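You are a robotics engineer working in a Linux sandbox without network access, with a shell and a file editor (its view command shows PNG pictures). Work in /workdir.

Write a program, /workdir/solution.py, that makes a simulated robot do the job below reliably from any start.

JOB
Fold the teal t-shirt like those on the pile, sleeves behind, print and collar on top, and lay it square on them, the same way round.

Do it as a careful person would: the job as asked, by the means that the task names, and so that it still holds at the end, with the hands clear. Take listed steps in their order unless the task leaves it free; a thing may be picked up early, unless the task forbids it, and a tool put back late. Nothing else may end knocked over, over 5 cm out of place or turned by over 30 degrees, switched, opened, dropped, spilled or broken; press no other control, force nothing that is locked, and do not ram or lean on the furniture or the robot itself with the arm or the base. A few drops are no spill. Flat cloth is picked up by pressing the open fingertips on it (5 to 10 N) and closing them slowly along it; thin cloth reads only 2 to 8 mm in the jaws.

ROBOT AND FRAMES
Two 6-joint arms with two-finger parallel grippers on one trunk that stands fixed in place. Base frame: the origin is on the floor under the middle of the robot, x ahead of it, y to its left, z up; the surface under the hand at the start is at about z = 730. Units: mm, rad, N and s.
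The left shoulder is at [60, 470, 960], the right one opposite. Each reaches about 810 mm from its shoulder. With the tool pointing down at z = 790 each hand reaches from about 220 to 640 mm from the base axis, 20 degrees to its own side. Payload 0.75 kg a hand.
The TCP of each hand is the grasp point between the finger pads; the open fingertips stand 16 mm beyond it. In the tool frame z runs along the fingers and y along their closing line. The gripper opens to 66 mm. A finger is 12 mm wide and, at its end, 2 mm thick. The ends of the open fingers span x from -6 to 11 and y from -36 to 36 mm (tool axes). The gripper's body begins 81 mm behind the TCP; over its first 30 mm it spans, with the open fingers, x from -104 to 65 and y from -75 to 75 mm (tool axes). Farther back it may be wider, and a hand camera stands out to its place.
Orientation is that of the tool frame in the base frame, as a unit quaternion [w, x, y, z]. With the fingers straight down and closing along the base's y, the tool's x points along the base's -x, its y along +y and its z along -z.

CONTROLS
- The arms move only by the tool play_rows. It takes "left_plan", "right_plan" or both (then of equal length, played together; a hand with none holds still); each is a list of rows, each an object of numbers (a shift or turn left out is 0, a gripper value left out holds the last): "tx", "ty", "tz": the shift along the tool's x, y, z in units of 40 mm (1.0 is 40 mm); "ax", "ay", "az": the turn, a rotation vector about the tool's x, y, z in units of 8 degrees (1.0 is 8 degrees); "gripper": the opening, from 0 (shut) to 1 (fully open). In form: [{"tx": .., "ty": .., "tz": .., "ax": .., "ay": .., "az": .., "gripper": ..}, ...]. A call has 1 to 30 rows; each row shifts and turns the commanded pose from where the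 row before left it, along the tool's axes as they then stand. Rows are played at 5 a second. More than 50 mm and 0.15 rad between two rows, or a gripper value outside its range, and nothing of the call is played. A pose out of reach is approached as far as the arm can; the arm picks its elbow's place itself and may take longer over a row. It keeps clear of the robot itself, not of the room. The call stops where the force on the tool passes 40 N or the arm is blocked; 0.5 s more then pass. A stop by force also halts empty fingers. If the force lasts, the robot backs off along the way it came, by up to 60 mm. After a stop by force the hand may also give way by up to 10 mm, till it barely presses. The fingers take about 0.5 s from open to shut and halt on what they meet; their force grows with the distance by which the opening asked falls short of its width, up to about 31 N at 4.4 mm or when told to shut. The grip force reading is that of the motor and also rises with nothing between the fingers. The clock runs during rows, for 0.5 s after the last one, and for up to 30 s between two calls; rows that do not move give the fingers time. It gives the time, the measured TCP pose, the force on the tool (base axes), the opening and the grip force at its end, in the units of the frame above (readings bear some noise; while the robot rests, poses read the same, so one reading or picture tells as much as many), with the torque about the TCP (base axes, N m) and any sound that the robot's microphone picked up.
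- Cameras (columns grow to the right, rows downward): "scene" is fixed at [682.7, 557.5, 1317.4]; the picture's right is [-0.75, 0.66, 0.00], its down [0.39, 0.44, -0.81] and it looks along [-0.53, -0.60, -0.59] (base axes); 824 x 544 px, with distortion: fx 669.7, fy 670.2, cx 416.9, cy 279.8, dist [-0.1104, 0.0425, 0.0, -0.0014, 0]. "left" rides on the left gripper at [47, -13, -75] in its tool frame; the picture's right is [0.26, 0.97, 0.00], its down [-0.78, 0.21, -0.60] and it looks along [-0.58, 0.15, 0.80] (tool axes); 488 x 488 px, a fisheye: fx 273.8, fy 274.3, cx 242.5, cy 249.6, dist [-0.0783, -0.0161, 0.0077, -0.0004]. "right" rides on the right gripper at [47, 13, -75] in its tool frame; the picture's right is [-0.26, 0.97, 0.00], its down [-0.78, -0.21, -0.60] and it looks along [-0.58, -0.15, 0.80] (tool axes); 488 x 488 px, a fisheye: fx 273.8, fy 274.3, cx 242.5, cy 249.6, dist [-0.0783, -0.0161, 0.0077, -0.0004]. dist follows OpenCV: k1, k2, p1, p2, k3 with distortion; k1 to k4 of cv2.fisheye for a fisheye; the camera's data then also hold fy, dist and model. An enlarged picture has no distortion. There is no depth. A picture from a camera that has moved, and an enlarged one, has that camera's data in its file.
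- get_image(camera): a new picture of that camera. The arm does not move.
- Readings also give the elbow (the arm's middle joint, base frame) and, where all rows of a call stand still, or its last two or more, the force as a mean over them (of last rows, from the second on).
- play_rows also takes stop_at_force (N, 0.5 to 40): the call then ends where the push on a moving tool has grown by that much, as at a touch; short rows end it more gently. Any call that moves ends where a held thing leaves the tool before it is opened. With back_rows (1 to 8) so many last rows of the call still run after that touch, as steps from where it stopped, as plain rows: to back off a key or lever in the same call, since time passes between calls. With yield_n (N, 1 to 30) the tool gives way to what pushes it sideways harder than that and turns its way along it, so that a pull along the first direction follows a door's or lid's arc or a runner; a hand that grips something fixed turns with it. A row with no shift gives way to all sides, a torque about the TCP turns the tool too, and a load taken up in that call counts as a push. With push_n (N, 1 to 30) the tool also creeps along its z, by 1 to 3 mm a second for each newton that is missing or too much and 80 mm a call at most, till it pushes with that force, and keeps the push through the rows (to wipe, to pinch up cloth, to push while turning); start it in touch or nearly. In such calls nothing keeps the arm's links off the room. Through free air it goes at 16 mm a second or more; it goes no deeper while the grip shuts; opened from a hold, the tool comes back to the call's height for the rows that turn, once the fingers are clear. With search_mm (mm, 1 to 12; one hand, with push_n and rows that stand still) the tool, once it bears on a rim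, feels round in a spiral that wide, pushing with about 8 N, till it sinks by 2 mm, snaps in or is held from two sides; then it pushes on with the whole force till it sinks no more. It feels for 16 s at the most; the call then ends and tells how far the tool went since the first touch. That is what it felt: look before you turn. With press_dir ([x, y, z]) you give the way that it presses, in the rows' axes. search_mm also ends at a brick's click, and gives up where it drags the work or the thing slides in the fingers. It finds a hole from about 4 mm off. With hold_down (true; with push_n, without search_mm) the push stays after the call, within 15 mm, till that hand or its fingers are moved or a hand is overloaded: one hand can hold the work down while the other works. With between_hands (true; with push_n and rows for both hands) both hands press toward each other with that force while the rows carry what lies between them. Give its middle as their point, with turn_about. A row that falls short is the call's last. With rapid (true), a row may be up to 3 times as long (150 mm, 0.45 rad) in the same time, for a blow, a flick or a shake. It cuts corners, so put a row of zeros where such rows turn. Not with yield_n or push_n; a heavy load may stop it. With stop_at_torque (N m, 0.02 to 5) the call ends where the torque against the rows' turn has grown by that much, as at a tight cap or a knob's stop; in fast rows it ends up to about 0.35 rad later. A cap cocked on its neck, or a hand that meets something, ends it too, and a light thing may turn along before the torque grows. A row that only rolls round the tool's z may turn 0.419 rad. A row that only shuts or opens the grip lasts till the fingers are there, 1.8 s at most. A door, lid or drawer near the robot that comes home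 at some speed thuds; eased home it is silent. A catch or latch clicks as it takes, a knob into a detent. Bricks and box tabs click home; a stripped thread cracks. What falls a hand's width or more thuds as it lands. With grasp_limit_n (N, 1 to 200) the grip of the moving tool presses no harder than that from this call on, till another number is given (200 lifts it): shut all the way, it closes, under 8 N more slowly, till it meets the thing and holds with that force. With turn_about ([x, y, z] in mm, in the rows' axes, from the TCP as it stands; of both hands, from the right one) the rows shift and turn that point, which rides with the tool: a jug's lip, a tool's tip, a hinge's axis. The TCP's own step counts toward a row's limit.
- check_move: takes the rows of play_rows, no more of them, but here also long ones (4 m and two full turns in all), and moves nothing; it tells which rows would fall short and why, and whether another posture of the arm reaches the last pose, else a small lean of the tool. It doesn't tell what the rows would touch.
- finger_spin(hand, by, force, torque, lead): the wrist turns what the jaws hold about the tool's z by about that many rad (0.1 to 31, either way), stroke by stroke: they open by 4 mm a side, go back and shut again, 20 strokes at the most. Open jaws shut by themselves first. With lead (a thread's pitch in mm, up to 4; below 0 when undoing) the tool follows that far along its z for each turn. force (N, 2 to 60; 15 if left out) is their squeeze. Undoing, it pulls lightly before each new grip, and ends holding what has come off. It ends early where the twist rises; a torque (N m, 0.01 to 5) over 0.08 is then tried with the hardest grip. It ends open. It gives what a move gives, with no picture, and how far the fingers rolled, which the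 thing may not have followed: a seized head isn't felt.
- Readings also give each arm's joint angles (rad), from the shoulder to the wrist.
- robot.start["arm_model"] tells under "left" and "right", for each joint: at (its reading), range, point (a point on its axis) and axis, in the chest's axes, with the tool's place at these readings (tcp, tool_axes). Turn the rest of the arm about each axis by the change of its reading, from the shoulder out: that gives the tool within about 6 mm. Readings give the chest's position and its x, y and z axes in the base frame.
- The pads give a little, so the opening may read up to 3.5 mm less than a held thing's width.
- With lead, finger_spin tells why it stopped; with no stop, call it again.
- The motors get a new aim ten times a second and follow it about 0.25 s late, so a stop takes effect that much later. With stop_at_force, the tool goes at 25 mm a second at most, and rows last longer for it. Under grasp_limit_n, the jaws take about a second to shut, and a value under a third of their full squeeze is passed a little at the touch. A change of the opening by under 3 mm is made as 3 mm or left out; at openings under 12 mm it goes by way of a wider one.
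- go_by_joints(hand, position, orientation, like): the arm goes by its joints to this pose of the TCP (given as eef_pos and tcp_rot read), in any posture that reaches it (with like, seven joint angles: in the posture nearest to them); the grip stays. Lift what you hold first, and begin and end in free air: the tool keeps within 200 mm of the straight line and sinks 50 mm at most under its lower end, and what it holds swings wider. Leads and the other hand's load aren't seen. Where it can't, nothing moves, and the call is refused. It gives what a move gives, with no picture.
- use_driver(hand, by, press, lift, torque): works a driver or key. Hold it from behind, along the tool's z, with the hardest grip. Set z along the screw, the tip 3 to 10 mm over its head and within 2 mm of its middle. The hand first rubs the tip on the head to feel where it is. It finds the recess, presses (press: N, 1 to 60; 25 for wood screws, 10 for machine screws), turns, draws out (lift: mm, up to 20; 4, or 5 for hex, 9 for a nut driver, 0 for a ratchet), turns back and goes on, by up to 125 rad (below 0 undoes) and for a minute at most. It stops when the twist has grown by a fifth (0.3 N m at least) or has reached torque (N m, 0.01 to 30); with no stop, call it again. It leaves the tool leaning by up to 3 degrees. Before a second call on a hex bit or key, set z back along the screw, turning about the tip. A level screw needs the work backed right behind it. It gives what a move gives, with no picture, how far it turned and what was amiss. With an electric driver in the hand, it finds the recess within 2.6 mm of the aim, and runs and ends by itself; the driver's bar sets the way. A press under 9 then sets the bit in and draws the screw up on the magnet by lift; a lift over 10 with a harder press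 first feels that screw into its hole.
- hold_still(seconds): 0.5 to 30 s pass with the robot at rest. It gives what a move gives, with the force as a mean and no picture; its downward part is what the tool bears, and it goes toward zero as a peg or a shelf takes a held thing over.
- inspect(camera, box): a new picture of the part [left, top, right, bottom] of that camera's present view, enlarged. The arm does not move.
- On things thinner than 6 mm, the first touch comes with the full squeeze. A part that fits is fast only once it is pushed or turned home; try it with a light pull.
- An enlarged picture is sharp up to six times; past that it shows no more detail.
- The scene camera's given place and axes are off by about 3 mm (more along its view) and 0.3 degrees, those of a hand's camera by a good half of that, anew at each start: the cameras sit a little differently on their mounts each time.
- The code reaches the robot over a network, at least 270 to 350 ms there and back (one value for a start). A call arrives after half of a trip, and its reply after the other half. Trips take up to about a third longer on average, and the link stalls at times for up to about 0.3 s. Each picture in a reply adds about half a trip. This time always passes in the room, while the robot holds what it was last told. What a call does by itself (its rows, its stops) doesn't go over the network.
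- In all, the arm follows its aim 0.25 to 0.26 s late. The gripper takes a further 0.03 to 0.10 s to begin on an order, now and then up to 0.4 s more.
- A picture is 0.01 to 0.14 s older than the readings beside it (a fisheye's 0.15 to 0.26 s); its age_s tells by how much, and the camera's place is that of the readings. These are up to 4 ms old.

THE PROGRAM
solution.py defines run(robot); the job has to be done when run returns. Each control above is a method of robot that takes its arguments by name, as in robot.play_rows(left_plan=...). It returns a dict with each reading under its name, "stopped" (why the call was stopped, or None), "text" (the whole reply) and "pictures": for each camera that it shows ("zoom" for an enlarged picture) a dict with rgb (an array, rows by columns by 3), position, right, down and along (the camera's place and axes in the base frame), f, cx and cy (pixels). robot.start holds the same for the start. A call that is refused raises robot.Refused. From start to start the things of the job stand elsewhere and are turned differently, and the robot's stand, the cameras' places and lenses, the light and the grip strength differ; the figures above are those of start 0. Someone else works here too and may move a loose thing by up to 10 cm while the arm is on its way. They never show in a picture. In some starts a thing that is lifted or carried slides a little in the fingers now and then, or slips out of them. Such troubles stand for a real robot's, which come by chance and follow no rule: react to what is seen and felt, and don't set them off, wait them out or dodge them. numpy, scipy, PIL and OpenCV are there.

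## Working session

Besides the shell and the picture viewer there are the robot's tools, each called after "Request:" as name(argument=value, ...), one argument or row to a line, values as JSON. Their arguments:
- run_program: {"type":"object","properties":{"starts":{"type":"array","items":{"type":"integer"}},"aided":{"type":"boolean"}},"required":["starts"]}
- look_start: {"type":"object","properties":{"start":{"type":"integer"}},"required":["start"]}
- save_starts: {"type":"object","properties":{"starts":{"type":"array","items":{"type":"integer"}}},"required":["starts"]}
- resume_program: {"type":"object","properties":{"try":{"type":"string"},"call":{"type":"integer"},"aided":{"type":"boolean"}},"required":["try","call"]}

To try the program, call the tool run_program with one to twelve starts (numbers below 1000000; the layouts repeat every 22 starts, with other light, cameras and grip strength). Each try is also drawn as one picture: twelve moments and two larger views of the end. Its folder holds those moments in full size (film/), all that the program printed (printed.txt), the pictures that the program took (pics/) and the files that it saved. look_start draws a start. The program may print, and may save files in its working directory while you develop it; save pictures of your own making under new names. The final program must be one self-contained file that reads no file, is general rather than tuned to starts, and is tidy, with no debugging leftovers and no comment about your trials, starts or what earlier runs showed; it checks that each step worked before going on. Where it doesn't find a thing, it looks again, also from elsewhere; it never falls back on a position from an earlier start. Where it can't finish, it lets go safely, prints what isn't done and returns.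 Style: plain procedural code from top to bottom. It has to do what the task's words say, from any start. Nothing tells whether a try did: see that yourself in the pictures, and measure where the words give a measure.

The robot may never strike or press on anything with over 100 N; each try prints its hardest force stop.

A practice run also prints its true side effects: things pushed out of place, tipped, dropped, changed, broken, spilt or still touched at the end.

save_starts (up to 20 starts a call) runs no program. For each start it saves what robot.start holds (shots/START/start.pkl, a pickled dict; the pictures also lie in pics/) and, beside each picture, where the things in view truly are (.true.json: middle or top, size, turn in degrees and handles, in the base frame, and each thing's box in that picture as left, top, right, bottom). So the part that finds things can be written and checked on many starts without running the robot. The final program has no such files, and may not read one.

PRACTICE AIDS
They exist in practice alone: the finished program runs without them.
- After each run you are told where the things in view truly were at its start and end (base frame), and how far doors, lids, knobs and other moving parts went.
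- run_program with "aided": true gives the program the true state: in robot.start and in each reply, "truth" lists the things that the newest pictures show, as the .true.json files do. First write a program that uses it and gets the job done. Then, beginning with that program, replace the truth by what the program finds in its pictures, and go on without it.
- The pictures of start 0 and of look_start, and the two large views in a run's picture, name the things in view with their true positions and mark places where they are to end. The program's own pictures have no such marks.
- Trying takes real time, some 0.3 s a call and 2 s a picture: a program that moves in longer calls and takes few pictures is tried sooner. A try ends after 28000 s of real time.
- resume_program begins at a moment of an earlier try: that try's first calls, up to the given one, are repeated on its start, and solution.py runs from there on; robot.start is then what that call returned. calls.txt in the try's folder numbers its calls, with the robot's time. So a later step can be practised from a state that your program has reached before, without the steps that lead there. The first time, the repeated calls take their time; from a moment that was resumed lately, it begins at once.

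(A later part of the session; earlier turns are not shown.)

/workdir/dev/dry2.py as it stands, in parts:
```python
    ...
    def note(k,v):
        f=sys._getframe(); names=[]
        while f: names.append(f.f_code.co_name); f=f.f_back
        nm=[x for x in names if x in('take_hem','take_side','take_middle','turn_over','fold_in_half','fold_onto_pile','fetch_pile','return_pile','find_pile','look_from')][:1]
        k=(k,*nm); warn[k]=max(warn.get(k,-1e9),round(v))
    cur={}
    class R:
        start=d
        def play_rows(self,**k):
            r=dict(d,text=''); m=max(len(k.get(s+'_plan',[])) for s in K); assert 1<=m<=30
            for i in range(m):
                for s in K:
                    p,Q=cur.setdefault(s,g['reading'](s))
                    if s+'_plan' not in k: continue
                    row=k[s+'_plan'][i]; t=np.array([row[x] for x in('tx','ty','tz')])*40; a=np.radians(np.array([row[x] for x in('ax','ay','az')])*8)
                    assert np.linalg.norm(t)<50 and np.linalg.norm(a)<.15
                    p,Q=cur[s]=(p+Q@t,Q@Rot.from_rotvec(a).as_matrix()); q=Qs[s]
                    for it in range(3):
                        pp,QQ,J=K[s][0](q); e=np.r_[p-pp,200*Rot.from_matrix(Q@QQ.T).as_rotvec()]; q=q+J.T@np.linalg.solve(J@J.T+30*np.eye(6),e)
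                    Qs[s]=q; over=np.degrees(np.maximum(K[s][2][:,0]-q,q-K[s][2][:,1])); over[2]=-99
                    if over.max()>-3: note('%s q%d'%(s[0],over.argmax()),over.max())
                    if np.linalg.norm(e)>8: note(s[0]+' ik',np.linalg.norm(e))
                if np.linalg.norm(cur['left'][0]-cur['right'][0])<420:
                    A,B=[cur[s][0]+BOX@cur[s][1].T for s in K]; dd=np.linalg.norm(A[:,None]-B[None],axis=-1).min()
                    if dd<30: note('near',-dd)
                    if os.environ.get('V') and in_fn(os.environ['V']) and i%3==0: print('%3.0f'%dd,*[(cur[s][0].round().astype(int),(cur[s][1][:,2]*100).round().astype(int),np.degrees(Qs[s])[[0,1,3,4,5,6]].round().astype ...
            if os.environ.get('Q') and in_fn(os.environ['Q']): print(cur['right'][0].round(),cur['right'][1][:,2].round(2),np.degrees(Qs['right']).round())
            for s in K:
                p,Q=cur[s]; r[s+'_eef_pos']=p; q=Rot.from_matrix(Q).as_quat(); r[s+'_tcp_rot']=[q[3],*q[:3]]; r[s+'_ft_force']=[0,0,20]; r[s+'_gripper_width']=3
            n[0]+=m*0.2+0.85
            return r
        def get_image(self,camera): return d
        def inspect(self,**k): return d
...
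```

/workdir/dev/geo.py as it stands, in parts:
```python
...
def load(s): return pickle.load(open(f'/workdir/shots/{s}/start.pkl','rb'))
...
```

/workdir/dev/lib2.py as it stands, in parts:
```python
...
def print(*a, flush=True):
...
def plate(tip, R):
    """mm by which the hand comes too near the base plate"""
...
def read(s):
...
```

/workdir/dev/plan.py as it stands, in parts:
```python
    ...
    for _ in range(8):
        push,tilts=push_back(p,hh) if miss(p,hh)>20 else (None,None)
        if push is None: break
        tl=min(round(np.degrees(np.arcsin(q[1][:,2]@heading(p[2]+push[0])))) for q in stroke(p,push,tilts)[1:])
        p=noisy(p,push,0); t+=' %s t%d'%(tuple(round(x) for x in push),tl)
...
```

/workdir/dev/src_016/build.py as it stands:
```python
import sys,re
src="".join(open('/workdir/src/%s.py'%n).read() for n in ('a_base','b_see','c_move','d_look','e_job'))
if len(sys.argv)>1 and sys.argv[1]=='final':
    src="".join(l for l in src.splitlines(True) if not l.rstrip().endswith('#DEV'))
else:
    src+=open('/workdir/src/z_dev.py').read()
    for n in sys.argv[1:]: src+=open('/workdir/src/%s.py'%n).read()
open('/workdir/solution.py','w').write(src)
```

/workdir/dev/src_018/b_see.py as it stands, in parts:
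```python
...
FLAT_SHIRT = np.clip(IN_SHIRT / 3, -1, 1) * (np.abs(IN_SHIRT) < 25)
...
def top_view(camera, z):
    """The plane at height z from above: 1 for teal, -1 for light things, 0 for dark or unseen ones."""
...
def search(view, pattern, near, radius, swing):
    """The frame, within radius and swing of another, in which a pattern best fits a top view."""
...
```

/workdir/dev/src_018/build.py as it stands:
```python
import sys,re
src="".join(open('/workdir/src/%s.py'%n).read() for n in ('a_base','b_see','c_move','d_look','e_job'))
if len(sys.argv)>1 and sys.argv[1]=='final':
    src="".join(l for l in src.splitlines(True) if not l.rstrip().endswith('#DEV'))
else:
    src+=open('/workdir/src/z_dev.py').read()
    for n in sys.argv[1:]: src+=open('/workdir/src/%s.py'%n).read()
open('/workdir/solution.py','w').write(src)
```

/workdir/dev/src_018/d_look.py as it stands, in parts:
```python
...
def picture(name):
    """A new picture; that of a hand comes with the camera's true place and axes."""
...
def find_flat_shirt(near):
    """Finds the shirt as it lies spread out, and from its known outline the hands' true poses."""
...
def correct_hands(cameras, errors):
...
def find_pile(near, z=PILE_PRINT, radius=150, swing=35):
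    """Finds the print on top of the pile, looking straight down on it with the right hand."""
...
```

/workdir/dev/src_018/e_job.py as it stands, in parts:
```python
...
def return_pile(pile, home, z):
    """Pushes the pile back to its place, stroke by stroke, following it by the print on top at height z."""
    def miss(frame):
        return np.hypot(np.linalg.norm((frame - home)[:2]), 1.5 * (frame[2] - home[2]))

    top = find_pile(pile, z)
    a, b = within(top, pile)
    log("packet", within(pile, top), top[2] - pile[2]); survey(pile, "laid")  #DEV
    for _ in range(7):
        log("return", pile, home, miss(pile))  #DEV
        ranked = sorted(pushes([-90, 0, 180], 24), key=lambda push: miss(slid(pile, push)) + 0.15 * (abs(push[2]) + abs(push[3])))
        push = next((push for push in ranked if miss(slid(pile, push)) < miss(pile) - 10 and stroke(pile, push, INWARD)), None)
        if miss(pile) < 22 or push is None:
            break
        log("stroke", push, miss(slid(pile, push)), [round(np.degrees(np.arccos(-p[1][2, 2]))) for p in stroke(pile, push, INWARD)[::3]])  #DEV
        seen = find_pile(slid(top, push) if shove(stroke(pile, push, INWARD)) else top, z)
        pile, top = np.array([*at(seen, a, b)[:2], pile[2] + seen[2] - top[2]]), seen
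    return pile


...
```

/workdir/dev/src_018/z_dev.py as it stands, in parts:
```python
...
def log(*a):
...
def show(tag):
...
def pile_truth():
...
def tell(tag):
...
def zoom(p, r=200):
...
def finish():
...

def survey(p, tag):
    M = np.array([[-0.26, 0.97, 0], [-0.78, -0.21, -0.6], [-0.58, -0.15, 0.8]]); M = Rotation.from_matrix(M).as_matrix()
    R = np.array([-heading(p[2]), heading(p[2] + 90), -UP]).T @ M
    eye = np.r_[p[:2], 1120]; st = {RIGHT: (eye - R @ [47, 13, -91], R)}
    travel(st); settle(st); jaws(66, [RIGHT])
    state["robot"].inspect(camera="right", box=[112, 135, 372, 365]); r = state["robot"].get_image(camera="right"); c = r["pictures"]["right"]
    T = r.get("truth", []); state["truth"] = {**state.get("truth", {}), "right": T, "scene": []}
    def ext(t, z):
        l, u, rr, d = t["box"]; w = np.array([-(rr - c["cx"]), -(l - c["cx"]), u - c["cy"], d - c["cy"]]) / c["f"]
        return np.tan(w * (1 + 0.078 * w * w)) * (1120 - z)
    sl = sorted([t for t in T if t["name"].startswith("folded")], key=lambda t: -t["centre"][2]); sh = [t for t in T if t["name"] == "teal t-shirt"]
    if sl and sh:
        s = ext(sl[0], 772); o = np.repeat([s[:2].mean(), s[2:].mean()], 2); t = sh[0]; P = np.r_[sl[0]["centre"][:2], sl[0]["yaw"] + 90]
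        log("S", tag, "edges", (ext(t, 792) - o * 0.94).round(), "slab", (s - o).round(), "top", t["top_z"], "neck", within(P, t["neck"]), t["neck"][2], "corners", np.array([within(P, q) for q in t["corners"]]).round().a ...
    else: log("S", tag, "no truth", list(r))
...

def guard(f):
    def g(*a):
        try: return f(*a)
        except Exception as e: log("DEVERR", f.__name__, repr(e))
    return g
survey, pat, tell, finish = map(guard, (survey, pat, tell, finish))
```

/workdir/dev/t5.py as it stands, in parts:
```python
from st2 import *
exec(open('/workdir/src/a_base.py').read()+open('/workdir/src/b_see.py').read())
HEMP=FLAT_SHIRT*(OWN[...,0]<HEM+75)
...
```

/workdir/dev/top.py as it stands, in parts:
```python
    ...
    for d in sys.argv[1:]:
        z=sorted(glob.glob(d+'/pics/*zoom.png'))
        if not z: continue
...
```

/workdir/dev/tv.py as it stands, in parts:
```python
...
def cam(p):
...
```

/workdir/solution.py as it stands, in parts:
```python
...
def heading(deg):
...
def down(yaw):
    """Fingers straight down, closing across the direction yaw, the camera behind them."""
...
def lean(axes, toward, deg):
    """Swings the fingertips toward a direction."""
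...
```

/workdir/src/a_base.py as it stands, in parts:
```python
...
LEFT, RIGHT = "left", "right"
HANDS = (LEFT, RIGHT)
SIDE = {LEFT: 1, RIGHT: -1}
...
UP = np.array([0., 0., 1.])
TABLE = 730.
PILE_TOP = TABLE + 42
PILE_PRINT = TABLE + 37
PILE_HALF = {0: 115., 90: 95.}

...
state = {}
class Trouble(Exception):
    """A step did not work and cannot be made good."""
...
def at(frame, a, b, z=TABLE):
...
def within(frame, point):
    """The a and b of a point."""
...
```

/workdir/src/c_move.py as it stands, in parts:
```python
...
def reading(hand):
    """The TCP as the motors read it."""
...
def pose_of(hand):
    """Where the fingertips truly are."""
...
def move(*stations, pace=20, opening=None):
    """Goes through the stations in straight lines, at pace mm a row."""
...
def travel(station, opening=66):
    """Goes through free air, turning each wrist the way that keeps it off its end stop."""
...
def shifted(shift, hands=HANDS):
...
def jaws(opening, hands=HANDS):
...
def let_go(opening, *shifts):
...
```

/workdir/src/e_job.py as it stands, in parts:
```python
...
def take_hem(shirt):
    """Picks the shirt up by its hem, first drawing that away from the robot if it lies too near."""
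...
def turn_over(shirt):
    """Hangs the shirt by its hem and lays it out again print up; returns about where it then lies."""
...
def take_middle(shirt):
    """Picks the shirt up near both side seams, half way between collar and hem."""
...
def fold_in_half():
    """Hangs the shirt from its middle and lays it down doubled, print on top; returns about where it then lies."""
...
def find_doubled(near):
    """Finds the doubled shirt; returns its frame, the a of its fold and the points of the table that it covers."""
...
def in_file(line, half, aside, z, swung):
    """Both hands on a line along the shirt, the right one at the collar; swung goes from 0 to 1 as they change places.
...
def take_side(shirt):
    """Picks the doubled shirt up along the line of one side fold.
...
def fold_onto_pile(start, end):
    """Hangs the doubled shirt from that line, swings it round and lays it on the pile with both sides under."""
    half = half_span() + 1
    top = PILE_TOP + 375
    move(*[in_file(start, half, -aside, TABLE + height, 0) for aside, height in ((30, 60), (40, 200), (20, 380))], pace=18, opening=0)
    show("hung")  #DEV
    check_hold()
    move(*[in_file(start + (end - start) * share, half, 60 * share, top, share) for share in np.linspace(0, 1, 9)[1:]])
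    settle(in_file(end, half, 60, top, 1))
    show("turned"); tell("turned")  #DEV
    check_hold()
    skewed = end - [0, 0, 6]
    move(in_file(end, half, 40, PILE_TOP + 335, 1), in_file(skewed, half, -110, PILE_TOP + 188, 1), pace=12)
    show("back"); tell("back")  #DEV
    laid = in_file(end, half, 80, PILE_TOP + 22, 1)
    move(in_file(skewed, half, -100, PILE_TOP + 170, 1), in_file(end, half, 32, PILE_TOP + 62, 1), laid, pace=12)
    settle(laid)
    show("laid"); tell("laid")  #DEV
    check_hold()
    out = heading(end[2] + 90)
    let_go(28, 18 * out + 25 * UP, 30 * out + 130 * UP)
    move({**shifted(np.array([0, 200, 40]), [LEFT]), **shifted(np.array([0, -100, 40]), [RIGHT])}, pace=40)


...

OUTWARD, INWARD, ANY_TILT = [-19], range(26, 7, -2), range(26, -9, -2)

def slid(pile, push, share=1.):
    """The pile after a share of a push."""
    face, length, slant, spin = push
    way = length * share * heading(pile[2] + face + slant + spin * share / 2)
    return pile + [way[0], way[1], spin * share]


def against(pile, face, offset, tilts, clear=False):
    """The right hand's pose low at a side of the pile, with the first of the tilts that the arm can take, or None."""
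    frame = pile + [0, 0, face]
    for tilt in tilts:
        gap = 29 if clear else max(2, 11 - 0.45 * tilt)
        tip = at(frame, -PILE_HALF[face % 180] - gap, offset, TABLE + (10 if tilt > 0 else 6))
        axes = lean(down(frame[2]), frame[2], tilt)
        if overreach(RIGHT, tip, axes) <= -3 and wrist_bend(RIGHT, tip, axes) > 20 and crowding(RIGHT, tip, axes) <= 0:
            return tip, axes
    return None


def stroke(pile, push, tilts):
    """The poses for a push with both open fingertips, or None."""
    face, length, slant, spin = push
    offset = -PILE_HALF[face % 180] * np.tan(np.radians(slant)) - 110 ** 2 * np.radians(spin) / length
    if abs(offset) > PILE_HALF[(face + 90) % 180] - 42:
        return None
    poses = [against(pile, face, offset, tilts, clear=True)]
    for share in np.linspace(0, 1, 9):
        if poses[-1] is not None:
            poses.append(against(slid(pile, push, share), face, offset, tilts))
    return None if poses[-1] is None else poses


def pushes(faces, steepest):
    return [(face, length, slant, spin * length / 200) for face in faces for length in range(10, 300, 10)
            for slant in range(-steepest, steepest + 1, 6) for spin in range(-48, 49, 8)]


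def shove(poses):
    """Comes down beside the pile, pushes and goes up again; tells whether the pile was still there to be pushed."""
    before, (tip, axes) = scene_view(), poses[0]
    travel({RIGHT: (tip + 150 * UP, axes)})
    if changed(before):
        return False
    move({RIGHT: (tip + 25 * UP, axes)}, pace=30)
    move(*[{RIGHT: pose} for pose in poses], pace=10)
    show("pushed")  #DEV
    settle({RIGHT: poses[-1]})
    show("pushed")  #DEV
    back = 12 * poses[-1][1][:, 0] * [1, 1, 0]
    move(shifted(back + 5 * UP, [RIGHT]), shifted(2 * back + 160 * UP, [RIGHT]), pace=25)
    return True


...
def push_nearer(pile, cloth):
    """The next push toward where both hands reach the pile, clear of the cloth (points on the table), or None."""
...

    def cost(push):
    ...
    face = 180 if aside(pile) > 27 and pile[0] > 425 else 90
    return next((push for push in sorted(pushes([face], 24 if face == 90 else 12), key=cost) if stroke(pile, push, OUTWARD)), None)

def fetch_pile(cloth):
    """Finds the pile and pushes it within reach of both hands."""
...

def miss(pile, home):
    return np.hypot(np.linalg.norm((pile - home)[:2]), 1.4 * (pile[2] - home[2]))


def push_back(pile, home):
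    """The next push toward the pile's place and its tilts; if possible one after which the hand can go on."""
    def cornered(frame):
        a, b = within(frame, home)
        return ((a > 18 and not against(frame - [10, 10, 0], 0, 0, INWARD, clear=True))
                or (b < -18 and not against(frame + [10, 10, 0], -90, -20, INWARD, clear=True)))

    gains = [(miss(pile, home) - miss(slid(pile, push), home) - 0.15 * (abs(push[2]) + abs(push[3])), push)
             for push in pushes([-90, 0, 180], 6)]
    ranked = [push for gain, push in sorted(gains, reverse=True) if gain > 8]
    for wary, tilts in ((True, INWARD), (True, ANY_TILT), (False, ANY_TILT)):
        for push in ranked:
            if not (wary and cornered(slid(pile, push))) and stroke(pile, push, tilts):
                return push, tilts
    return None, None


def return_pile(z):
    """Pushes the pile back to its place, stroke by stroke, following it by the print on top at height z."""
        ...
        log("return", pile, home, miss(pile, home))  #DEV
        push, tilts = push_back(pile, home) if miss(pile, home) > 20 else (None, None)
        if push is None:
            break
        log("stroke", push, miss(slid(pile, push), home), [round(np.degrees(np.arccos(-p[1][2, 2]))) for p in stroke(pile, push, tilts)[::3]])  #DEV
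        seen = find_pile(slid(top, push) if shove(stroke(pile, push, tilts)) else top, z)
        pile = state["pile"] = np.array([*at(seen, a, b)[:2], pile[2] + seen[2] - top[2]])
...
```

```bash
cd /workdir/src; python3 - <<'E'
s=open('e_job.py').read()
s=s.replace('OUTWARD, INWARD, ANY_TILT = [-19], range(26, 7, -2), range(26, -9, -2)','OUTWARD, INWARD = [-19], range(26, -9, -3)')
s=s.replace('''    face, length, slant, spin = push
    way = length * share * heading(pile[2] + face + slant + spin * share / 2)
    return pile + [way[0], way[1], spin * share]
''','''    face, length, slant, spin = np.transpose(push)
    way = np.radians(pile[2] + face + slant + spin * share / 2)
    return pile + share * np.stack([length * np.cos(way), length * np.sin(way), spin], -1)
''').replace('"""The pile after a share of a push."""','"""The pile after a share of a push, or of each of many."""')
s=s.replace('''    for share in np.linspace(0, 1, 9):
        if poses''','''    for share in np.linspace(0, 1, 5):
        if poses''')
i=s.index('def pushes('); j=s.index('def shove(')
s=s[:i]+'''def pushes(face, lengths, slants, curves):
    return np.array([(face, length, slant, curve * length / 200) for length in lengths for slant in slants for curve in curves])


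FETCHES = {face: pushes(face, range(10, 300, 10), range(-most, most + 1, 6), range(-48, 49, 8)) for face, most in ((90, 24), (180, 12))}
RETURNS = [pushes(face, range(10, 300, 10), (-6, 0, 6), range(-48, 49, 8)) for face in (-90, 0, 180)]
DETOURS = [push for face in (-90, 0) for push in pushes(face, range(40, 161, 30), [0], (-32, 0, 32))]


'''+s[j:]
s=s.replace("sorted(pushes([face], 24 if face == 90 else 12), key=cost)","sorted(FETCHES[face], key=cost)")
i=s.index('def miss('); j=s.index('def return_pile(')
s=s[:i]+'''def miss(pile, home):
    return np.linalg.norm((pile - home) * [1, 1, 1.4], axis=-1)


def way_back(pile, home, count):
    """The cost and the first push of the best way home in at most so many pushes."""
    best = (2 * max(miss(pile, home), 10), None)
    direct = [many[np.argmin(miss(slid(pile, many), home) + 0.15 * np.abs(many[:, 2:]).sum(1))] for many in RETURNS]
    for push in direct + (DETOURS if count > 1 else []):
        end = slid(pile, push)
        poses = count > 0 and miss(end, home) < miss(pile, home) - 8 and stroke(pile, push, INWARD)
        if poses:
            least_tilt = min(np.degrees(-axes[2, 0]) for tip, axes in poses)
            cost = 14 + 2 * max(12 - least_tilt, 0) + way_back(end, home, count - 1)[0]
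            if cost < best[0]:
                best = (cost, push)
    return best


'''+s[j:]
s=s.replace("push, tilts = push_back(pile, home) if miss(pile, home) > 20 else (None, None)","push = way_back(pile, home, 3)[1] if miss(pile, home) > 20 else None").replace("stroke(pile, push, tilts)[::3]","stroke(pile, push, INWARD)").replace("shove(stroke(pile, push, tilts))","shove(stroke(pile, push, INWARD))").replace("[round(np.degrees(np.arccos(-p[1][2, 2]))) for p in","[round(np.degrees(np.arcsin(-p[1][2, 0]))) for p in")
open('e_job.py','w').write(s)
s=open('../dev/plan.py').read()
s=s.replace("push,tilts=push_back(p,hh) if miss(p,hh)>20 else (None,None)","push=way_back(p,hh,3)[1] if miss(p,hh)>20 else None; tilts=INWARD")
s=s.replace("q[1][:,2]@heading(p[2]+push[0])","-q[1][2,0]")
open('../dev/plan.py','w').write(s)
E
python3 build.py; cd ../dev; python3 - <<'E'
exec(open('/workdir/solution.py').read())
print(np.degrees(-lean(down(30),30,20)[2,0]))
E
python3 plan.py 0 0
```

```text
19.59631072102033
0 (444, -310, 2)  (90,160,24,-6) -> [ 382 -163   -4] s-9 | (-90,70,0,11) t23 (-90,90,6,7) t26 (0,40,6,-10) t2 [3 2 2] cpu 1
1 (386, -346, 15)  (90,180,0,-22) -> [ 373 -166   -7] s-13 | (-90,180,0,22) t23 [0 0 0] cpu 0
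2 (310, -302, 5)  (90,140,-18,-11) -> [ 355 -169   -6] s-4 | (-90,140,-6,6) t23 [22 -5 -6] cpu 0
3 (484, -367, -7)  (180,90,0,4) (90,180,6,-7) -> [ 398 -179  -11] s-3 | (-90,100,0,16) t20 (-90,70,0,0) t26 (0,90,-6,-14) t2 [ 5  6 -2] cpu 3
4 (479, -287, 2)  (180,90,0,-7) (90,110,6,-4) -> [ 392 -175  -10] s-6 | (-90,130,6,31) t26 (0,60,0,-14) t5 [-2  0  5] cpu 2
5 (332, -309, -14)  (90,150,-12,6) -> [ 391 -171   -8] s-7 | (-90,150,-6,-6) t14 [15 -5  0] cpu 0
6 (320, -328, 7)  (90,160,-18,-13) -> [ 368 -175   -6] s-4 | (-90,160,-6,6) t23 [24 -6 -6] cpu 0
7 (404, -375, 8)  (90,200,6,-16) -> [ 383 -176   -8] s-4 | (-90,200,6,16) t23 [0 0 0] cpu 1
8 (506, -344, -29)  (180,120,0,24) (90,140,6,0) -> [ 389 -169   -5] s-2 | (-90,100,0,16) t23 (-90,70,0,-11) t26 (0,110,6,-26) t5 [ 4 -9  2] cpu 3
9 (436, -325, 12)  (90,160,12,-19) -> [ 396 -170   -7] s-4 | (-90,160,6,26) t23 [-8 -2  6] cpu 1
10 (468, -322, 19)  (90,170,24,-27) -> [ 385 -174   -8] s-6 | (-90,170,6,41) t26 (0,40,0,-10) t2 [5 5 4] cpu 1
11 (501, -345, 2)  (180,110,0,-9) (90,170,6,0) -> [ 393 -170   -7] s-3 | (-90,100,0,16) t23 (-90,70,0,0) t26 (0,90,-6,-7) t2 [-4  5  0] cpu 3
12 (384, -312, -25)  (90,140,12,17) -> [ 395 -172   -8] s-4 | (-90,140,6,-11) t14 [-8  1  6] cpu 0
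13 (436, -301, 15)  (90,140,18,-22) -> [ 384 -171   -7] s-7 | (-90,140,6,34) t26 [-15  -5  11] cpu 1
14 (411, -331, 21)  (90,170,6,-27) -> [ 372 -166   -6] s-13 | (-90,170,6,27) t26 [0 0 0] cpu 1
15 (395, -294, -10)  (90,130,12,5) -> [ 385 -164   -5] s-7 | (-90,130,6,0) t20 [-8  0  5] cpu 0
16 (359, -337, 32)  (90,160,-12,-38) -> [ 357 -177   -6] s-6 | (-90,160,-6,32) t26 [ 8  0 -6] cpu 0
17 (504, -320, 1)  (180,110,0,-4) (90,140,12,-6) -> [ 380 -178   -9] s-5 | (-90,160,0,26) t26 (0,120,0,-14) t-1 [5 2 1] cpu 1
18 (417, -379, 12)  (90,200,6,-24) -> [ 396 -180  -12] s-6 | (-90,200,6,24) t20 [0 0 0] cpu 1
19 (434, -321, 16)  (90,170,18,-20) -> [ 365 -165   -4] s-11 | (-90,170,6,34) t26 [-14  -6  14] cpu 1
20 (347, -303, 16)  (90,130,-12,-21) -> [ 361 -174   -5] s-4 | (-90,130,-6,16) t26 [ 8 -1 -5] cpu 0
21 (532, -352, -7)  (180,140,0,0) (90,160,12,0) -> [ 379 -176   -7] s-3 | (-90,40,0,6) t26 (-90,160,0,26) t26 (0,120,0,-29) t-1 [-4  2  3] cpu 2
```

```bash
cd /workdir/src; sed -i 's/range(40, 161, 30), \[0\], (-32, 0, 32))/range(60, 211, 30), [0], (-20, 0, 20, 40))/; s/wrist_bend(RIGHT, tip, axes) > 20/wrist_bend(RIGHT, tip, axes) > 18/; s/cost = 14 + 2/cost = 20 + 2/' e_job.py; python3 build.py; cd ../dev; python3 plan.py 0 0 0 3 4 8 10 11 17 21; (python3 plan.py 1 1 > /tmp/p1 &  python3 plan.py 2 1 > /tmp/p2; wait); cat /tmp/p1 /tmp/p2 | cut -c1-230
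```

```text
0 (444, -310, 2)  (90,160,24,-6) -> [ 382 -163   -4] s-9 | (-90,160,6,26) t23 [-22  -7  19] cpu 1
3 (484, -367, -7)  (180,90,0,4) (90,180,6,-7) -> [ 398 -179  -11] s-3 | (-90,210,0,21) t20 (0,90,6,-14) t-1 [ 2 -7  3] cpu 2
4 (479, -287, 2)  (180,90,0,-7) (90,110,6,-4) -> [ 392 -175  -10] s-6 | (-90,130,6,31) t26 (0,60,0,-14) t5 [-2  0  5] cpu 2
8 (506, -344, -29)  (180,120,0,24) (90,140,6,0) -> [ 389 -169   -5] s-2 | (-90,60,0,12) t23 (-90,90,0,-9) t26 (0,120,0,-24) t14 [ 4 -4  3] cpu 4
10 (468, -322, 19)  (90,170,24,-27) -> [ 385 -174   -8] s-6 | (-90,170,6,41) t26 (0,40,0,-10) t5 [5 5 4] cpu 2
11 (501, -345, 2)  (180,110,0,-9) (90,170,6,0) -> [ 393 -170   -7] s-3 | (-90,180,0,18) t20 (0,100,-6,-8) t2 [-1 -3  1] cpu 3
17 (504, -320, 1)  (180,110,0,-4) (90,140,12,-6) -> [ 380 -178   -9] s-5 | (-90,180,0,36) t26 (0,100,6,-24) t2 [-3  0  2] cpu 1
21 (532, -352, -7)  (180,140,0,0) (90,160,12,0) -> [ 379 -176   -7] s-3 | (-90,210,0,21) t23 (0,140,6,-17) t-1 [-3 -5  4] cpu 2
0 (444, -310, 2)  (90,160,24,-6) -> [ 372 -162   -3] s-9 | (-90,160,6,26) t26 [-24  -7  23] cpu 1
1 (386, -346, 15)  (90,180,0,-22) -> [ 376 -164   -7] s-14 | (-90,180,0,22) t20 (180,30,0,-4) t23 [14  6  0] cpu 1
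2 (310, -302, 5)  (90,140,-18,-11) -> [ 351 -145   -4] s3 | (-90,160,-6,6) t14 [ 7  4 -1] cpu 1
3 (484, -367, -7)  (180,90,0,4) (90,190,6,0) -> [ 369 -155   -4] s-15 | (-90,150,0,30) t23 (0,60,0,-6) t5 (-90,100,0,-24) t26 [-14  -8   3] cpu 2
4 (479, -287, 2)  (180,90,0,-7) (90,110,6,4) -> [ 378 -164   -9] s-18 | (-90,150,6,36) t26 (0,60,0,-6) t5 [ 8 10 15] cpu 1
5 (332, -309, -14)  (90,150,-12,6) -> [ 392 -156  -11] s-26 | (-90,160,-6,-6) t5 [13  0 -1] cpu 1
6 (320, -328, 7)  (90,160,-18,-13) -> [ 377 -171  -12] s-18 | (-90,160,-6,6) t20 [15  0 -9] cpu 1
7 (404, -375, 8)  (90,200,6,-16) -> [ 388 -155  -11] s-29 | (-90,220,6,18) t14 [3 0 2] cpu 1
8 (506, -344, -29)  (180,120,0,24) (90,110,6,9) -> [ 376 -157  -10] s-29 | (-90,150,0,30) t20 (-90,60,0,-6) t26 (0,110,6,-26) t5 [ 3  3 15] cpu 4
9 (436, -325, 12)  (90,160,12,-19) -> [ 393 -152   -7] s-23 | (-90,180,6,29) t17 [-9 -7  8] cpu 1
10 (468, -322, 19)  (90,170,24,-27) -> [ 379 -175   -2] s7 | (-90,170,6,34) t26 (0,40,-6,-5) t5 [-2  6 -1] cpu 1
11 (501, -345, 2)  (180,110,0,-9) (90,170,6,0) -> [ 390 -160   -6] s-13 | (-90,210,0,21) t20 (0,90,0,-11) t-1 [-9  5  5] cpu 2
12 (384, -312, -25)  (90,140,12,17) -> [ 402 -171  -14] s-19 | (-90,140,6,-6) t8 [-8  3 10] cpu 0
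13 (436, -301, 15)  (90,140,18,-22) -> [ 381 -159    0] s-2 | (-90,150,6,24) t26 [-14 -17  10] cpu 1
14 (411, -331, 21)  (90,170,6,-27) -> [ 378 -152   -7] s-26 | (-90,180,0,36) t17 [-8  4  3] cpu 1
15 (395, -294, -10)  (90,130,12,5) -> [ 389 -158   -7] s-18 | (-90,140,6,0) t14 [-19   0   5] cpu 0
16 (359, -337, 32)  (90,160,-12,-38) -> [ 362 -166  -12] s-21 | (-90,170,-6,41) t23 [-5 -4 -8] cpu 1
17 (504, -320, 1)  (180,100,0,0) (90,160,12,-6) -> [ 386 -156   -7] s-20 | (-90,150,0,30) t26 (-90,60,6,0) t26 (0,80,6,-19) t5 [ 4 -8  2] cpu 2
18 (417, -379, 12)  (90,200,6,-24) -> [ 389 -173  -16] s-23 | (-90,210,6,34) t17 [-15   0  -4] cpu 1
19 (434, -321, 16)  (90,170,18,-20) -> [ 353 -158   -6] s-2 | (-90,180,6,36) t26 [-26  -6  10] cpu 1
20 (347, -303, 16)  (90,130,-12,-21) -> [ 358 -158   -2] s0 | (-90,150,-6,12) t26 [ 5 -6 -9] cpu 0
21 (532, -352, -7)  (180,140,0,0) (90,160,12,0) -> [ 376 -157   -7] s-21 | (-90,90,0,18) t23 (-90,120,0,0) t26 (0,120,0,-19) t2 [ -5 -14   3] cpu 3
0 (444, -310, 2)  (90,160,24,-6) -> [ 370 -162   -3] s-10 | (-90,160,6,26) t26 [-23   1  19] cpu 1
1 (386, -346, 15)  (90,180,0,-22) -> [ 378 -157   -3] s-12 | (-90,190,0,15) t23 [14 -1 -1] cpu 1
2 (310, -302, 5)  (90,140,-18,-11) -> [ 352 -154   -2] s5 | (-90,150,-6,0) t23 [25 -6 -6] cpu 1
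3 (484, -367, -7)  (180,90,0,4) (90,180,6,0) -> [ 386 -155    0] s-6 | (-90,60,0,12) t26 (-90,150,0,-15) t26 (-90,40,6,0) t26 (0,50,0,-12) t5 [ 5 -4  7] cpu 3
4 (479, -287, 2)  (180,90,0,-7) (90,100,6,-8) -> [ 378 -166   -8] s-16 | (-90,150,6,36) t26 (0,60,0,-14) t2 [-9  0 18] cpu 1
5 (332, -309, -14)  (90,150,-12,6) -> [ 397 -171  -12] s-13 | (-90,150,-6,-6) t14 [19 -6 -7] cpu 1
6 (320, -328, 7)  (90,160,-18,-13) -> [ 381 -175   -9] s-7 | (-90,160,-6,6) t20 [ 13   7 -10] cpu 1
7 (404, -375, 8)  (90,200,6,-16) -> [ 390 -154   -4] s-14 | (-90,220,0,18) t14 [-6  7 -2] cpu 1
8 (506, -344, -29)  (180,120,0,24) (90,140,6,0) -> [ 383 -154   -8] s-26 | (-90,90,0,18) t17 (-90,120,0,12) t26 (-90,40,6,-10) t26 (0,100,6,-16) t5 [  1 -27  24] cpu 4
9 (436, -325, 12)  (90,160,12,-19) -> [ 395 -173  -11] s-9 | (-90,160,6,32) t20 [ -5 -17  14] cpu 2
10 (468, -322, 19)  (90,170,24,-27) -> [ 368 -172   -6] s-6 | (-90,180,0,36) t26 (0,90,0,-9) t-1 [ 2 -5  2] cpu 1
11 (501, -345, 2)  (180,110,0,-9) (90,160,6,0) -> [ 400 -165  -18] s-34 | (-90,210,0,42) t14 (0,110,0,-26) t-1 [ 13 -13  -4] cpu 3
12 (384, -312, -25)  (90,140,12,17) -> [ 388 -178   -5] s6 | (-90,130,6,-16) t17 [-15   6   7] cpu 0
13 (436, -301, 15)  (90,140,18,-22) -> [ 378 -169  -11] s-18 | (-90,140,6,34) t20 (0,40,6,0) t8 [-9 -5  6] cpu 1
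14 (411, -331, 21)  (90,170,6,-27) -> [ 350 -171   -1] s8 | (-90,170,6,27) t26 (180,30,6,-7) t14 [-6  8  4] cpu 1
15 (395, -294, -10)  (90,130,12,5) -> [ 354 -141   -1] s4 | (-90,90,0,18) t23 (-90,70,6,-8) t26 [-27  -4   4] cpu 1
16 (359, -337, 32)  (90,160,-12,-38) -> [ 378 -179   -8] s-2 | (-90,150,0,30) t26 (180,40,-6,5) t26 [11 -5 -5] cpu 0
17 (504, -320, 1)  (180,110,0,-4) (90,140,12,0) -> [ 400 -171  -10] s-10 | (-90,180,0,36) t20 (0,110,0,-22) t2 [-2 -4 -1] cpu 3
18 (417, -379, 12)  (90,200,6,-24) -> [ 409 -167   -9] s-7 | (-90,210,0,25) t14 [-40  -2   1] cpu 1
19 (434, -321, 16)  (90,170,18,-20) -> [ 352 -142    0] s7 | (-90,190,6,30) t26 [-16   0  10] cpu 1
20 (347, -303, 16)  (90,130,-12,-21) (90,30,-24,-4) -> [ 357 -141   -7] s-7 | (-90,160,-6,19) t14 [ 4 -8 -4] cpu 1
21 (532, -352, -7)  (180,140,0,0) (90,180,6,7) -> [ 396 -160  -11] s-22 | (-90,120,0,24) t20 (-90,60,0,-6) t26 (-90,60,0,12) t26 (0,120,6,-29) t5 [12 -2  4] cpu 4
```

```bash
cd /workdir/src; python3 - <<'E'
s=open('e_job.py').read()
s=s.replace("best = (2 * max(miss(pile, home), 10), None)","best = (3 * max(miss(pile, home), 10), None)")
s=s.replace("for tip, axes in poses)\n            cost","for tip, axes in poses[1:])\n            cost")
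i=s.index('def return_pile(')
s=s[:i]+'''def return_pile():
    """Pushes the pile back to its place, following it by the print on top; it stops short of the robot's plate."""
    pile, top, home = state["pile"], state["top"], state["home"]
    aim = home + [max(6, 205 - min(at(home, -PILE_HALF[0], b)[0] for b in (-95, 95))), 0, 0]
    a, b = within(top, pile)
    for _ in range(8):
        log("return", pile, aim, miss(pile, aim))  #DEV
        push = way_back(pile, aim, 3)[1] if miss(pile, aim) > 20 else None
        if push is None:
            break
        log("stroke", push, miss(slid(pile, push), aim), [round(np.degrees(np.arcsin(-p[1][2, 0]))) for p in stroke(pile, push, INWARD)])  #DEV
        seen = find_pile(slid(top, push) if shove(stroke(pile, push, INWARD)) else top, SHIRT_PRINT)
        pile = state["pile"] = np.array([*at(seen, a, b)[:2], pile[2] + seen[2] - top[2]])
        top = seen
    if np.linalg.norm((pile - home)[:2]) > 45 or abs(pile[2] - home[2]) > 27:
        raise Trouble("the pile is not back in its place")


# ---------------------------------------------------------------- the job

REST = {hand: (np.array([330., SIDE[hand] * 330., TABLE + 270]), down(-SIDE[hand] * 45)) for hand in HANDS}


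def pat_down():
    """Presses the folds flat, then looks where the shirt lies on the pile."""
    pile = state["pile"]
    spots = [(-72, 66), (0, 66), (66, 66), (66, -66), (0, -66), (-72, -66), (-72, 0)]
    above, low = ([{RIGHT: (at(pile, a, b, PILE_TOP + height), down(pile[2] + 90))} for a, b in spots] for height in (75, 5))
    travel(above[0], 40)
    for over, on in zip(above, low):
        move(over, pace=30)
        move(on, pace=12)
        show("pat")  #DEV
        move(over)
    move(shifted(60 * UP, [RIGHT]), pace=30)
    top = state["top"] = find_pile(pile, SHIRT_PRINT)
    log("packet", within(pile, top), top[2] - pile[2]); survey(pile, "laid")  #DEV
    if np.abs(within(pile, top)).max() > 25 or abs(top[2] - pile[2]) > 12:
        print("Not done: the shirt does not lie square on the pile.")


def fold_and_stack():
    start = state["robot"].start["pictures"]
    near = search(sum(top_view(camera, TABLE + 3) for camera in start.values()), FLAT_SHIRT, np.array([550., 100., 0.]), 600, 60)
    shirt, cameras, errors = find_flat_shirt(near)
    correct_hands(cameras, errors)
    tell("flat")  #DEV
    take_middle(turn_over(take_hem(shirt)))
    shirt, _, cloth = find_doubled(fold_in_half())
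    travel({LEFT: REST[LEFT]})
    fetch_pile(cloth)
    fold_onto_pile(*take_side(shirt))
    travel({LEFT: REST[LEFT]})
    pat_down()
    if "home" in state:
        return_pile()
    survey(state["pile"], "home")  #DEV
    travel(REST)


def set_down():
    """Lowers whatever the hands still hold, lets go of it and lifts them clear."""
    state["aim"].update({hand: pose_of(hand) for hand in HANDS})
    shut = [hand for hand in HANDS if state["reply"][hand + "_gripper_width"] < 15]
    try:
        if shut:
            move(shifted(min(0, PILE_TOP + 60 - min(pose_of(hand)[0][2] for hand in shut)) * UP, shut))
        let_go(40, max(0, TABLE + 220 - min(pose_of(hand)[0][2] for hand in HANDS)) * UP)
    except (Trouble, state["robot"].Refused):
        state["robot"].play_rows(left_plan=[{"gripper": 1}], right_plan=[{"gripper": 1}])


def run(robot):
    state.clear()
    state.update(robot=robot, reply=robot.start, error={hand: (np.zeros(3), np.eye(3)) for hand in HANDS})
    state.update(command={hand: reading(hand) for hand in HANDS}, aim={hand: pose_of(hand) for hand in HANDS})
    try:
        fold_and_stack()
    except (Trouble, robot.Refused) as trouble:
        log("TROUBLE", trouble)  #DEV
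        set_down()
        print("Not done:", "the pile is not back in its place" if "top" in state else "the shirt is not folded and stacked", "-", trouble)
    finish()  #DEV
'''
s=s.replace('raise Trouble("the pile is not back in its place")','raise Trouble("no push takes it any nearer")')
s=s.replace("laid = in_file(end, half, 80, PILE_TOP + 22, 1)","laid = in_file(end, half, 84, PILE_TOP + 22, 1)").replace("in_file(skewed, half, -110, PILE_TOP + 188, 1)","in_file(skewed, half, -105, PILE_TOP + 188, 1)").replace("in_file(skewed, half, -100, PILE_TOP + 170, 1), in_file(end, half, 32,","in_file(skewed, half, -95, PILE_TOP + 170, 1), in_file(end, half, 36,").replace("move(in_file(end, half, 40, PILE_TOP + 335, 1)","move(in_file(end, half, 44, PILE_TOP + 335, 1)")
open('e_job.py','w').write(s)
s=open('a_base.py').read()
s=s.replace('PILE_PRINT = TABLE + 37\n','PILE_PRINT, SHIRT_PRINT = TABLE + 37, TABLE + 66\n')
open('a_base.py','w').write(s)
s=open('z_dev.py').read()
i=s.index('def survey('); j=s.index('def guard(')
s=s[:i]+'''def survey(p, tag):
    M = np.array([[-0.26, 0.97, 0], [-0.78, -0.21, -0.6], [-0.58, -0.15, 0.8]]); M = Rotation.from_matrix(M).as_matrix()
    R = np.array([-heading(p[2]), heading(p[2] + 90), -UP]).T @ M
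    eye = np.r_[p[:2], 1100] - 25 * heading(p[2]); st = {RIGHT: (eye - R @ [47, 13, -91], R)}
    travel(st); jaws(66, [RIGHT])
    state["robot"].inspect(camera="right", box=[102, 100, 382, 360]); picture("right"); tell(tag)
    log("S", tag, "pile", pile_truth()); zoom(p, 170)

'''+s[j:]
s=s.replace("survey, pat, tell, finish = map(guard, (survey, pat, tell, finish))","survey, tell, finish = map(guard, (survey, tell, finish))")
open('z_dev.py','w').write(s)
s=open('../dev/top.py').read()
s=s.replace("z=sorted(glob.glob(d+'/pics/*zoom.png'))","z=[f for f in sorted(glob.glob(d+'/pics/*zoom.png')) if cam(f)['position'][2]<1200]")
open('../dev/top.py','w').write(s)
E
python3 build.py; cd ../dev; sed -i "s/class R:/class R:\n        Refused=KeyError/; s/'fetch_pile','return_pile'/'fetch_pile','pat_down','return_pile'/" dry2.py; (python3 dry2.py 0 2 3 5 8 10 > /tmp/p1 2>&1 &  python3 dry2.py 11 12 16 17 18 21 > /tmp/p2 2>&1; wait); cat /tmp/p1 /tmp/p2 | cut -c1-420
```

```text
0 sim 236 cpu 3 {('near', 'take_side'): -8, ('near', 'fold_onto_pile'): -22} ['push [ 90.  140.   24.  -11.2] [ 395.2 -178.8   -9.2] -1', 'stroke [ 0. 60.  0. -6.] 121.0 [-1, 14, 26, 26, 26, 26]', 'stroke [-90.  120.    6.   14.4] 4.2 [5, 11, 20, 26, 26, 26]']
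2 sim 217 cpu 2 {('near', 'take_side'): -8, ('near', 'fold_onto_pile'): -22} ['push [ 90.  140.  -18.  -11.2] [ 354.7 -169.3   -6.2] -4', 'stroke [-90.  140.   -6.    5.6] 10.3 [17, 23, 26, 26, 26, 26]']
3 sim 276 cpu 3 {('near', 'take_side'): -8, ('near', 'fold_onto_pile'): -22, ('r ik', 'return_pile'): 29, ('r q4', 'return_pile'): 1, ('r q4', 'find_pile'): 3, ('r q6', 'find_pile'): 74, ('r q6',): 68} ['push [180.   90.    0.    3.6] [ 394.4 -358.8   -3.4] 186', 'push [ 90.  180.   12.   -7.2] [ 378.7 -179.5  -10.6] -8', 'stroke [-90.  90.   0.  18.] 151.2 [17, 26, 26, 26, 26, 26]', 'stroke [-90. 120.   0.  12.] 95.
5 sim 217 cpu 1 {('near', 'take_side'): -8, ('near', 'fold_onto_pile'): -22} ['push [ 90.  130.    0.    5.2] [ 357.7 -181.6   -8.8] -7', 'stroke [-90. 130.   0.   0.] 7.6 [17, 26, 26, 26, 26, 26]']
8 sim 273 cpu 4 {('near', 'take_side'): -8, ('near', 'fold_onto_pile'): -22} ['push [180. 120.   0.  24.] [ 391.2 -308.9   -5. ] 133', 'push [ 90.  120.   12.   -9.6] [ 386.6 -189.   -14.6] -6', 'stroke [ 0. 60.  0. -6.] 153.3 [-4, 11, 26, 26, 26, 26]', 'stroke [-90.  90.   0.   9.] 108.7 [5, 11, 20, 26, 26, 26]', 'stroke [  0.  110.   -6.  -17.6] 5.6 [20, 26, 26, 26, 26, 26]']
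10 sim 237 cpu 3 {('near', 'take_side'): -8, ('near', 'fold_onto_pile'): -22} ['push [ 90.  170.   24.  -27.2] [ 384.5 -173.9   -8.2] -6', 'stroke [ 0. 60.  0. -6.] 147.4 [-7, 5, 20, 26, 26, 26]', 'stroke [-90.  140.    6.   33.6] 9.9 [8, 17, 26, 26, 26, 26]']
11 sim 244 cpu 2 {('near', 'take_side'): -8, ('near', 'fold_onto_pile'): -22, ('r q6', 'return_pile'): 8, ('r ik', 'return_pile'): 12, ('r q4', 'return_pile'): 4, ('r q4', 'find_pile'): 3, ('r q6', 'find_pile'): 74, ('r q6',): 68} ['push [180.  110.    0.   -8.8] [ 391.1 -340.4   -6.8] 159', 'push [ 90. 150.  18.  -6.] [ 369.7 -191.9  -12.8] -4', 'stroke [-90. 210.   0.  42.] 126.4 [20, 26, 26, 26, 26, 26]', 'stroke 
12 sim 217 cpu 2 {('near', 'take_side'): -8, ('near', 'fold_onto_pile'): -22} ['push [ 90.  120.   18.    9.6] [ 388.6 -192.1  -15.4] -5', 'stroke [-90. 120.   6.   0.] 25.0 [14, 20, 26, 26, 26, 26]']
16 sim 219 cpu 2 {('near', 'take_side'): -8, ('near', 'fold_onto_pile'): -22} ['push [ 90.  160.  -12.  -38.4] [ 356.8 -177.    -6.4] -7', 'stroke [-90. 160.  -6.  32.] 9.1 [23, 26, 26, 26, 26, 26]']
17 sim 242 cpu 3 {('near', 'take_side'): -8, ('near', 'fold_onto_pile'): -22, ('r ik', 'return_pile'): 26} ['push [180.  110.    0.   -4.4] [ 394.  -317.7   -3.4] 146', 'push [ 90.  130.   12.  -10.4] [ 386.3 -187.9  -13.8] -6', 'stroke [-90.  170.    6.   40.8] 99.8 [20, 26, 26, 26, 26, 26]', 'stroke [  0.   90.    6.  -21.6] 7.0 [2, 26, 5, 8, 11, 14]']
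18 sim 208 cpu 2 {('near', 'take_side'): -8, ('near', 'fold_onto_pile'): -22} ['push [ 90. 200.  12. -24.] [ 375.4 -183.4  -12. ] -9', 'stroke [-90. 200.   6.  32.] 17.1 [20, 26, 26, 26, 26, 26]']
21 sim 248 cpu 3 {('near', 'take_side'): -8, ('near', 'fold_onto_pile'): -22, ('r q6', 'return_pile'): 2, ('r ik', 'return_pile'): 22} ['push [180. 140.   0.   0.] [ 393.  -334.9   -7. ] 154', 'push [ 90. 150.  12.  -6.] [ 387.8 -185.   -13. ] -6', 'stroke [-90. 210.   0.  42.] 137.3 [17, 23, 26, 26, 26, 26]', 'stroke [  0.  130.    6.  -31.2] 7.3 [-1, 26, 5, 8, 11, 17]']
```

```bash
cd /workdir/dev; python3 - <<'E'
import pickle,numpy as np
d=pickle.load(open('/workdir/shots/0/start.pkl','rb')); print(np.degrees(d['arm_model']['right']['range']).round())
E
Q=return_pile python3 dry2.py 17 | tail -22 | cut -c1-200;  Q=return_pile python3 dry2.py 8 | tail -32 | cut -c1-200
```

```text
[[-175.  175.]
 [-104.   70.]
 [   0.    0.]
 [   2.  178.]
 [-175.  175.]
 [-105.  126.]
 [-175.  175.]]
[358. -48. 905.] [-0.1 -0.3 -0.9] [ 57.  52.   0.  38.  -7. 107. 160.]
[358. -48. 780.] [-0.1 -0.3 -0.9] [ 57.  62.   0.  44.  -6.  93. 162.]
[ 322. -289.  754.] [ 0.2 -0.4 -0.9] [ 49.  28.   0. 122. -35.  45. 141.]
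[ 322. -289.  754.] [ 0.2 -0.4 -0.9] [ 49.  28.   0. 122. -35.  45. 141.]
[ 312. -269.  914.] [ 0.2 -0.4 -0.9] [ 53.   7.   0. 115. -25.  72. 126.]
[ 403. -341. 1007.] [ 0.  -0.2 -1. ] [ 25.   5.   0.  95.  -9.  85. -63.]
[ 403. -341. 1007.] [ 0.  -0.2 -1. ] [ 25.   5.   0.  95.  -9.  85. -63.]
[ 277. -385.  906.] [ 0.  0. -1.] [ 21. -17.   0. 139.   0.  56.  -6.]
[ 277. -385.  781.] [ 0.  0. -1.] [ 21.   7.   0. 147.   0.  24.  -6.]
[ 380. -293.  756.] [ 0.2  0.  -1. ] [ 32.  24.   0. 127. -21.  18.  46.]
[ 380. -293.  756.] [ 0.2  0.  -1. ] [ 32.  24.   0. 127. -21.  18.  46.]
[ 357. -295.  916.] [ 0.2  0.  -1. ] [ 34.  -3.   0. 124.  -9.  47.  34.]
[ 487. -307. 1007.] [ 0.  -0.2 -1. ] [ 25.  23.   0.  69.  -9.  92. -65.]
[ 487. -307. 1007.] [ 0.  -0.2 -1. ] [ 25.  23.   0.  69.  -9.  92. -65.]
17 sim 242 cpu 3 {('near', 'take_side'): -8, ('near', 'fold_onto_pile'): -22, ('r ik', 'return_pile'): 26} ['push [180.  110.    0.   -4.4] [ 394.  -317.7   -3.4] 146', 'push [ 90.  130.   12.  -10.4]
[ 254. -133.  902.] [-0.1  0.  -1. ] [ 58.  13.   0. 104.   4.  64.  71.]
[ 254. -133.  777.] [-0.1  0.  -1. ] [ 58.  28.   0. 110.   6.  44.  69.]
[ 335. -144.  754.] [ 0.4 -0.1 -0.9] [ 62.  35.   0. 107. -41.  42. 114.]
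[ 335. -144.  754.] [ 0.4 -0.1 -0.9] [ 62.  35.   0. 107. -41.  42. 114.]
[ 315. -136.  914.] [ 0.4 -0.1 -0.9] [ 65.  16.   0. 102. -29.  63.  99.]
[ 424. -194. 1007.] [-0.  -0.2 -1. ] [ 40.  24.   0.  67.  -8.  96. -50.]
[ 424. -194. 1007.] [-0.  -0.2 -1. ] [ 40.  24.   0.  67.  -8.  96. -50.]
[468. -83. 906.] [-0.  -0.1 -1. ] [ 44.  51.   0.  38.  -2.  93. 155.]
[468. -82. 781.] [-0.  -0.1 -1. ] [ 44.  60.   0.  46.  -2.  79. 155.]
[ 419. -187.  754.] [-0.1 -0.4 -0.9] [ 44.  52.   0.  70. -14.  80. 151.]
[ 419. -187.  754.] [-0.1 -0.4 -0.9] [ 44.  52.   0.  70. -14.  80. 151.]
[ 423. -166.  914.] [-0.1 -0.4 -0.9] [ 46.  43.   0.  56. -14. 103. 147.]
[ 399. -281. 1007.] [-0.  -0.2 -1. ] [ 33.  10.   0.  88.  -8.  88. -56.]
[ 399. -281. 1007.] [-0.  -0.2 -1. ] [ 33.  10.   0.  88.  -8.  88. -56.]
[ 282. -219.  905.] [ 0.3 -0.1 -0.9] [ 60.  -0.   0. 124. -24.  52.  86.]
[ 282. -219.  780.] [ 0.3 -0.1 -0.9] [ 60.  19.   0. 130. -40.  30. 106.]
[ 432. -242.  754.] [ 0.4 -0.2 -0.9] [ 43.  35.   0. 108. -44.  37. 107.]
[ 432. -242.  754.] [ 0.4 -0.2 -0.9] [ 43.  35.   0. 108. -44.  37. 107.]
[ 413. -231.  914.] [ 0.4 -0.2 -0.9] [ 46.  14.   0. 104. -30.  58.  90.]
[ 497. -330. 1007.] [-0.  -0.2 -1. ] [ 22.  23.   0.  69.  -9.  92. -68.]
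[ 497. -330. 1007.] [-0.  -0.2 -1. ] [ 22.  23.   0.  69.  -9.  92. -68.]
8 sim 273 cpu 4 {('near', 'take_side'): -8, ('near', 'fold_onto_pile'): -22} ['push [180. 120.   0.  24.] [ 391.2 -308.9   -5. ] 133', 'push [ 90.  120.   12.   -9.6] [ 386.6 -189.   -14.6] -6', 'stro
```

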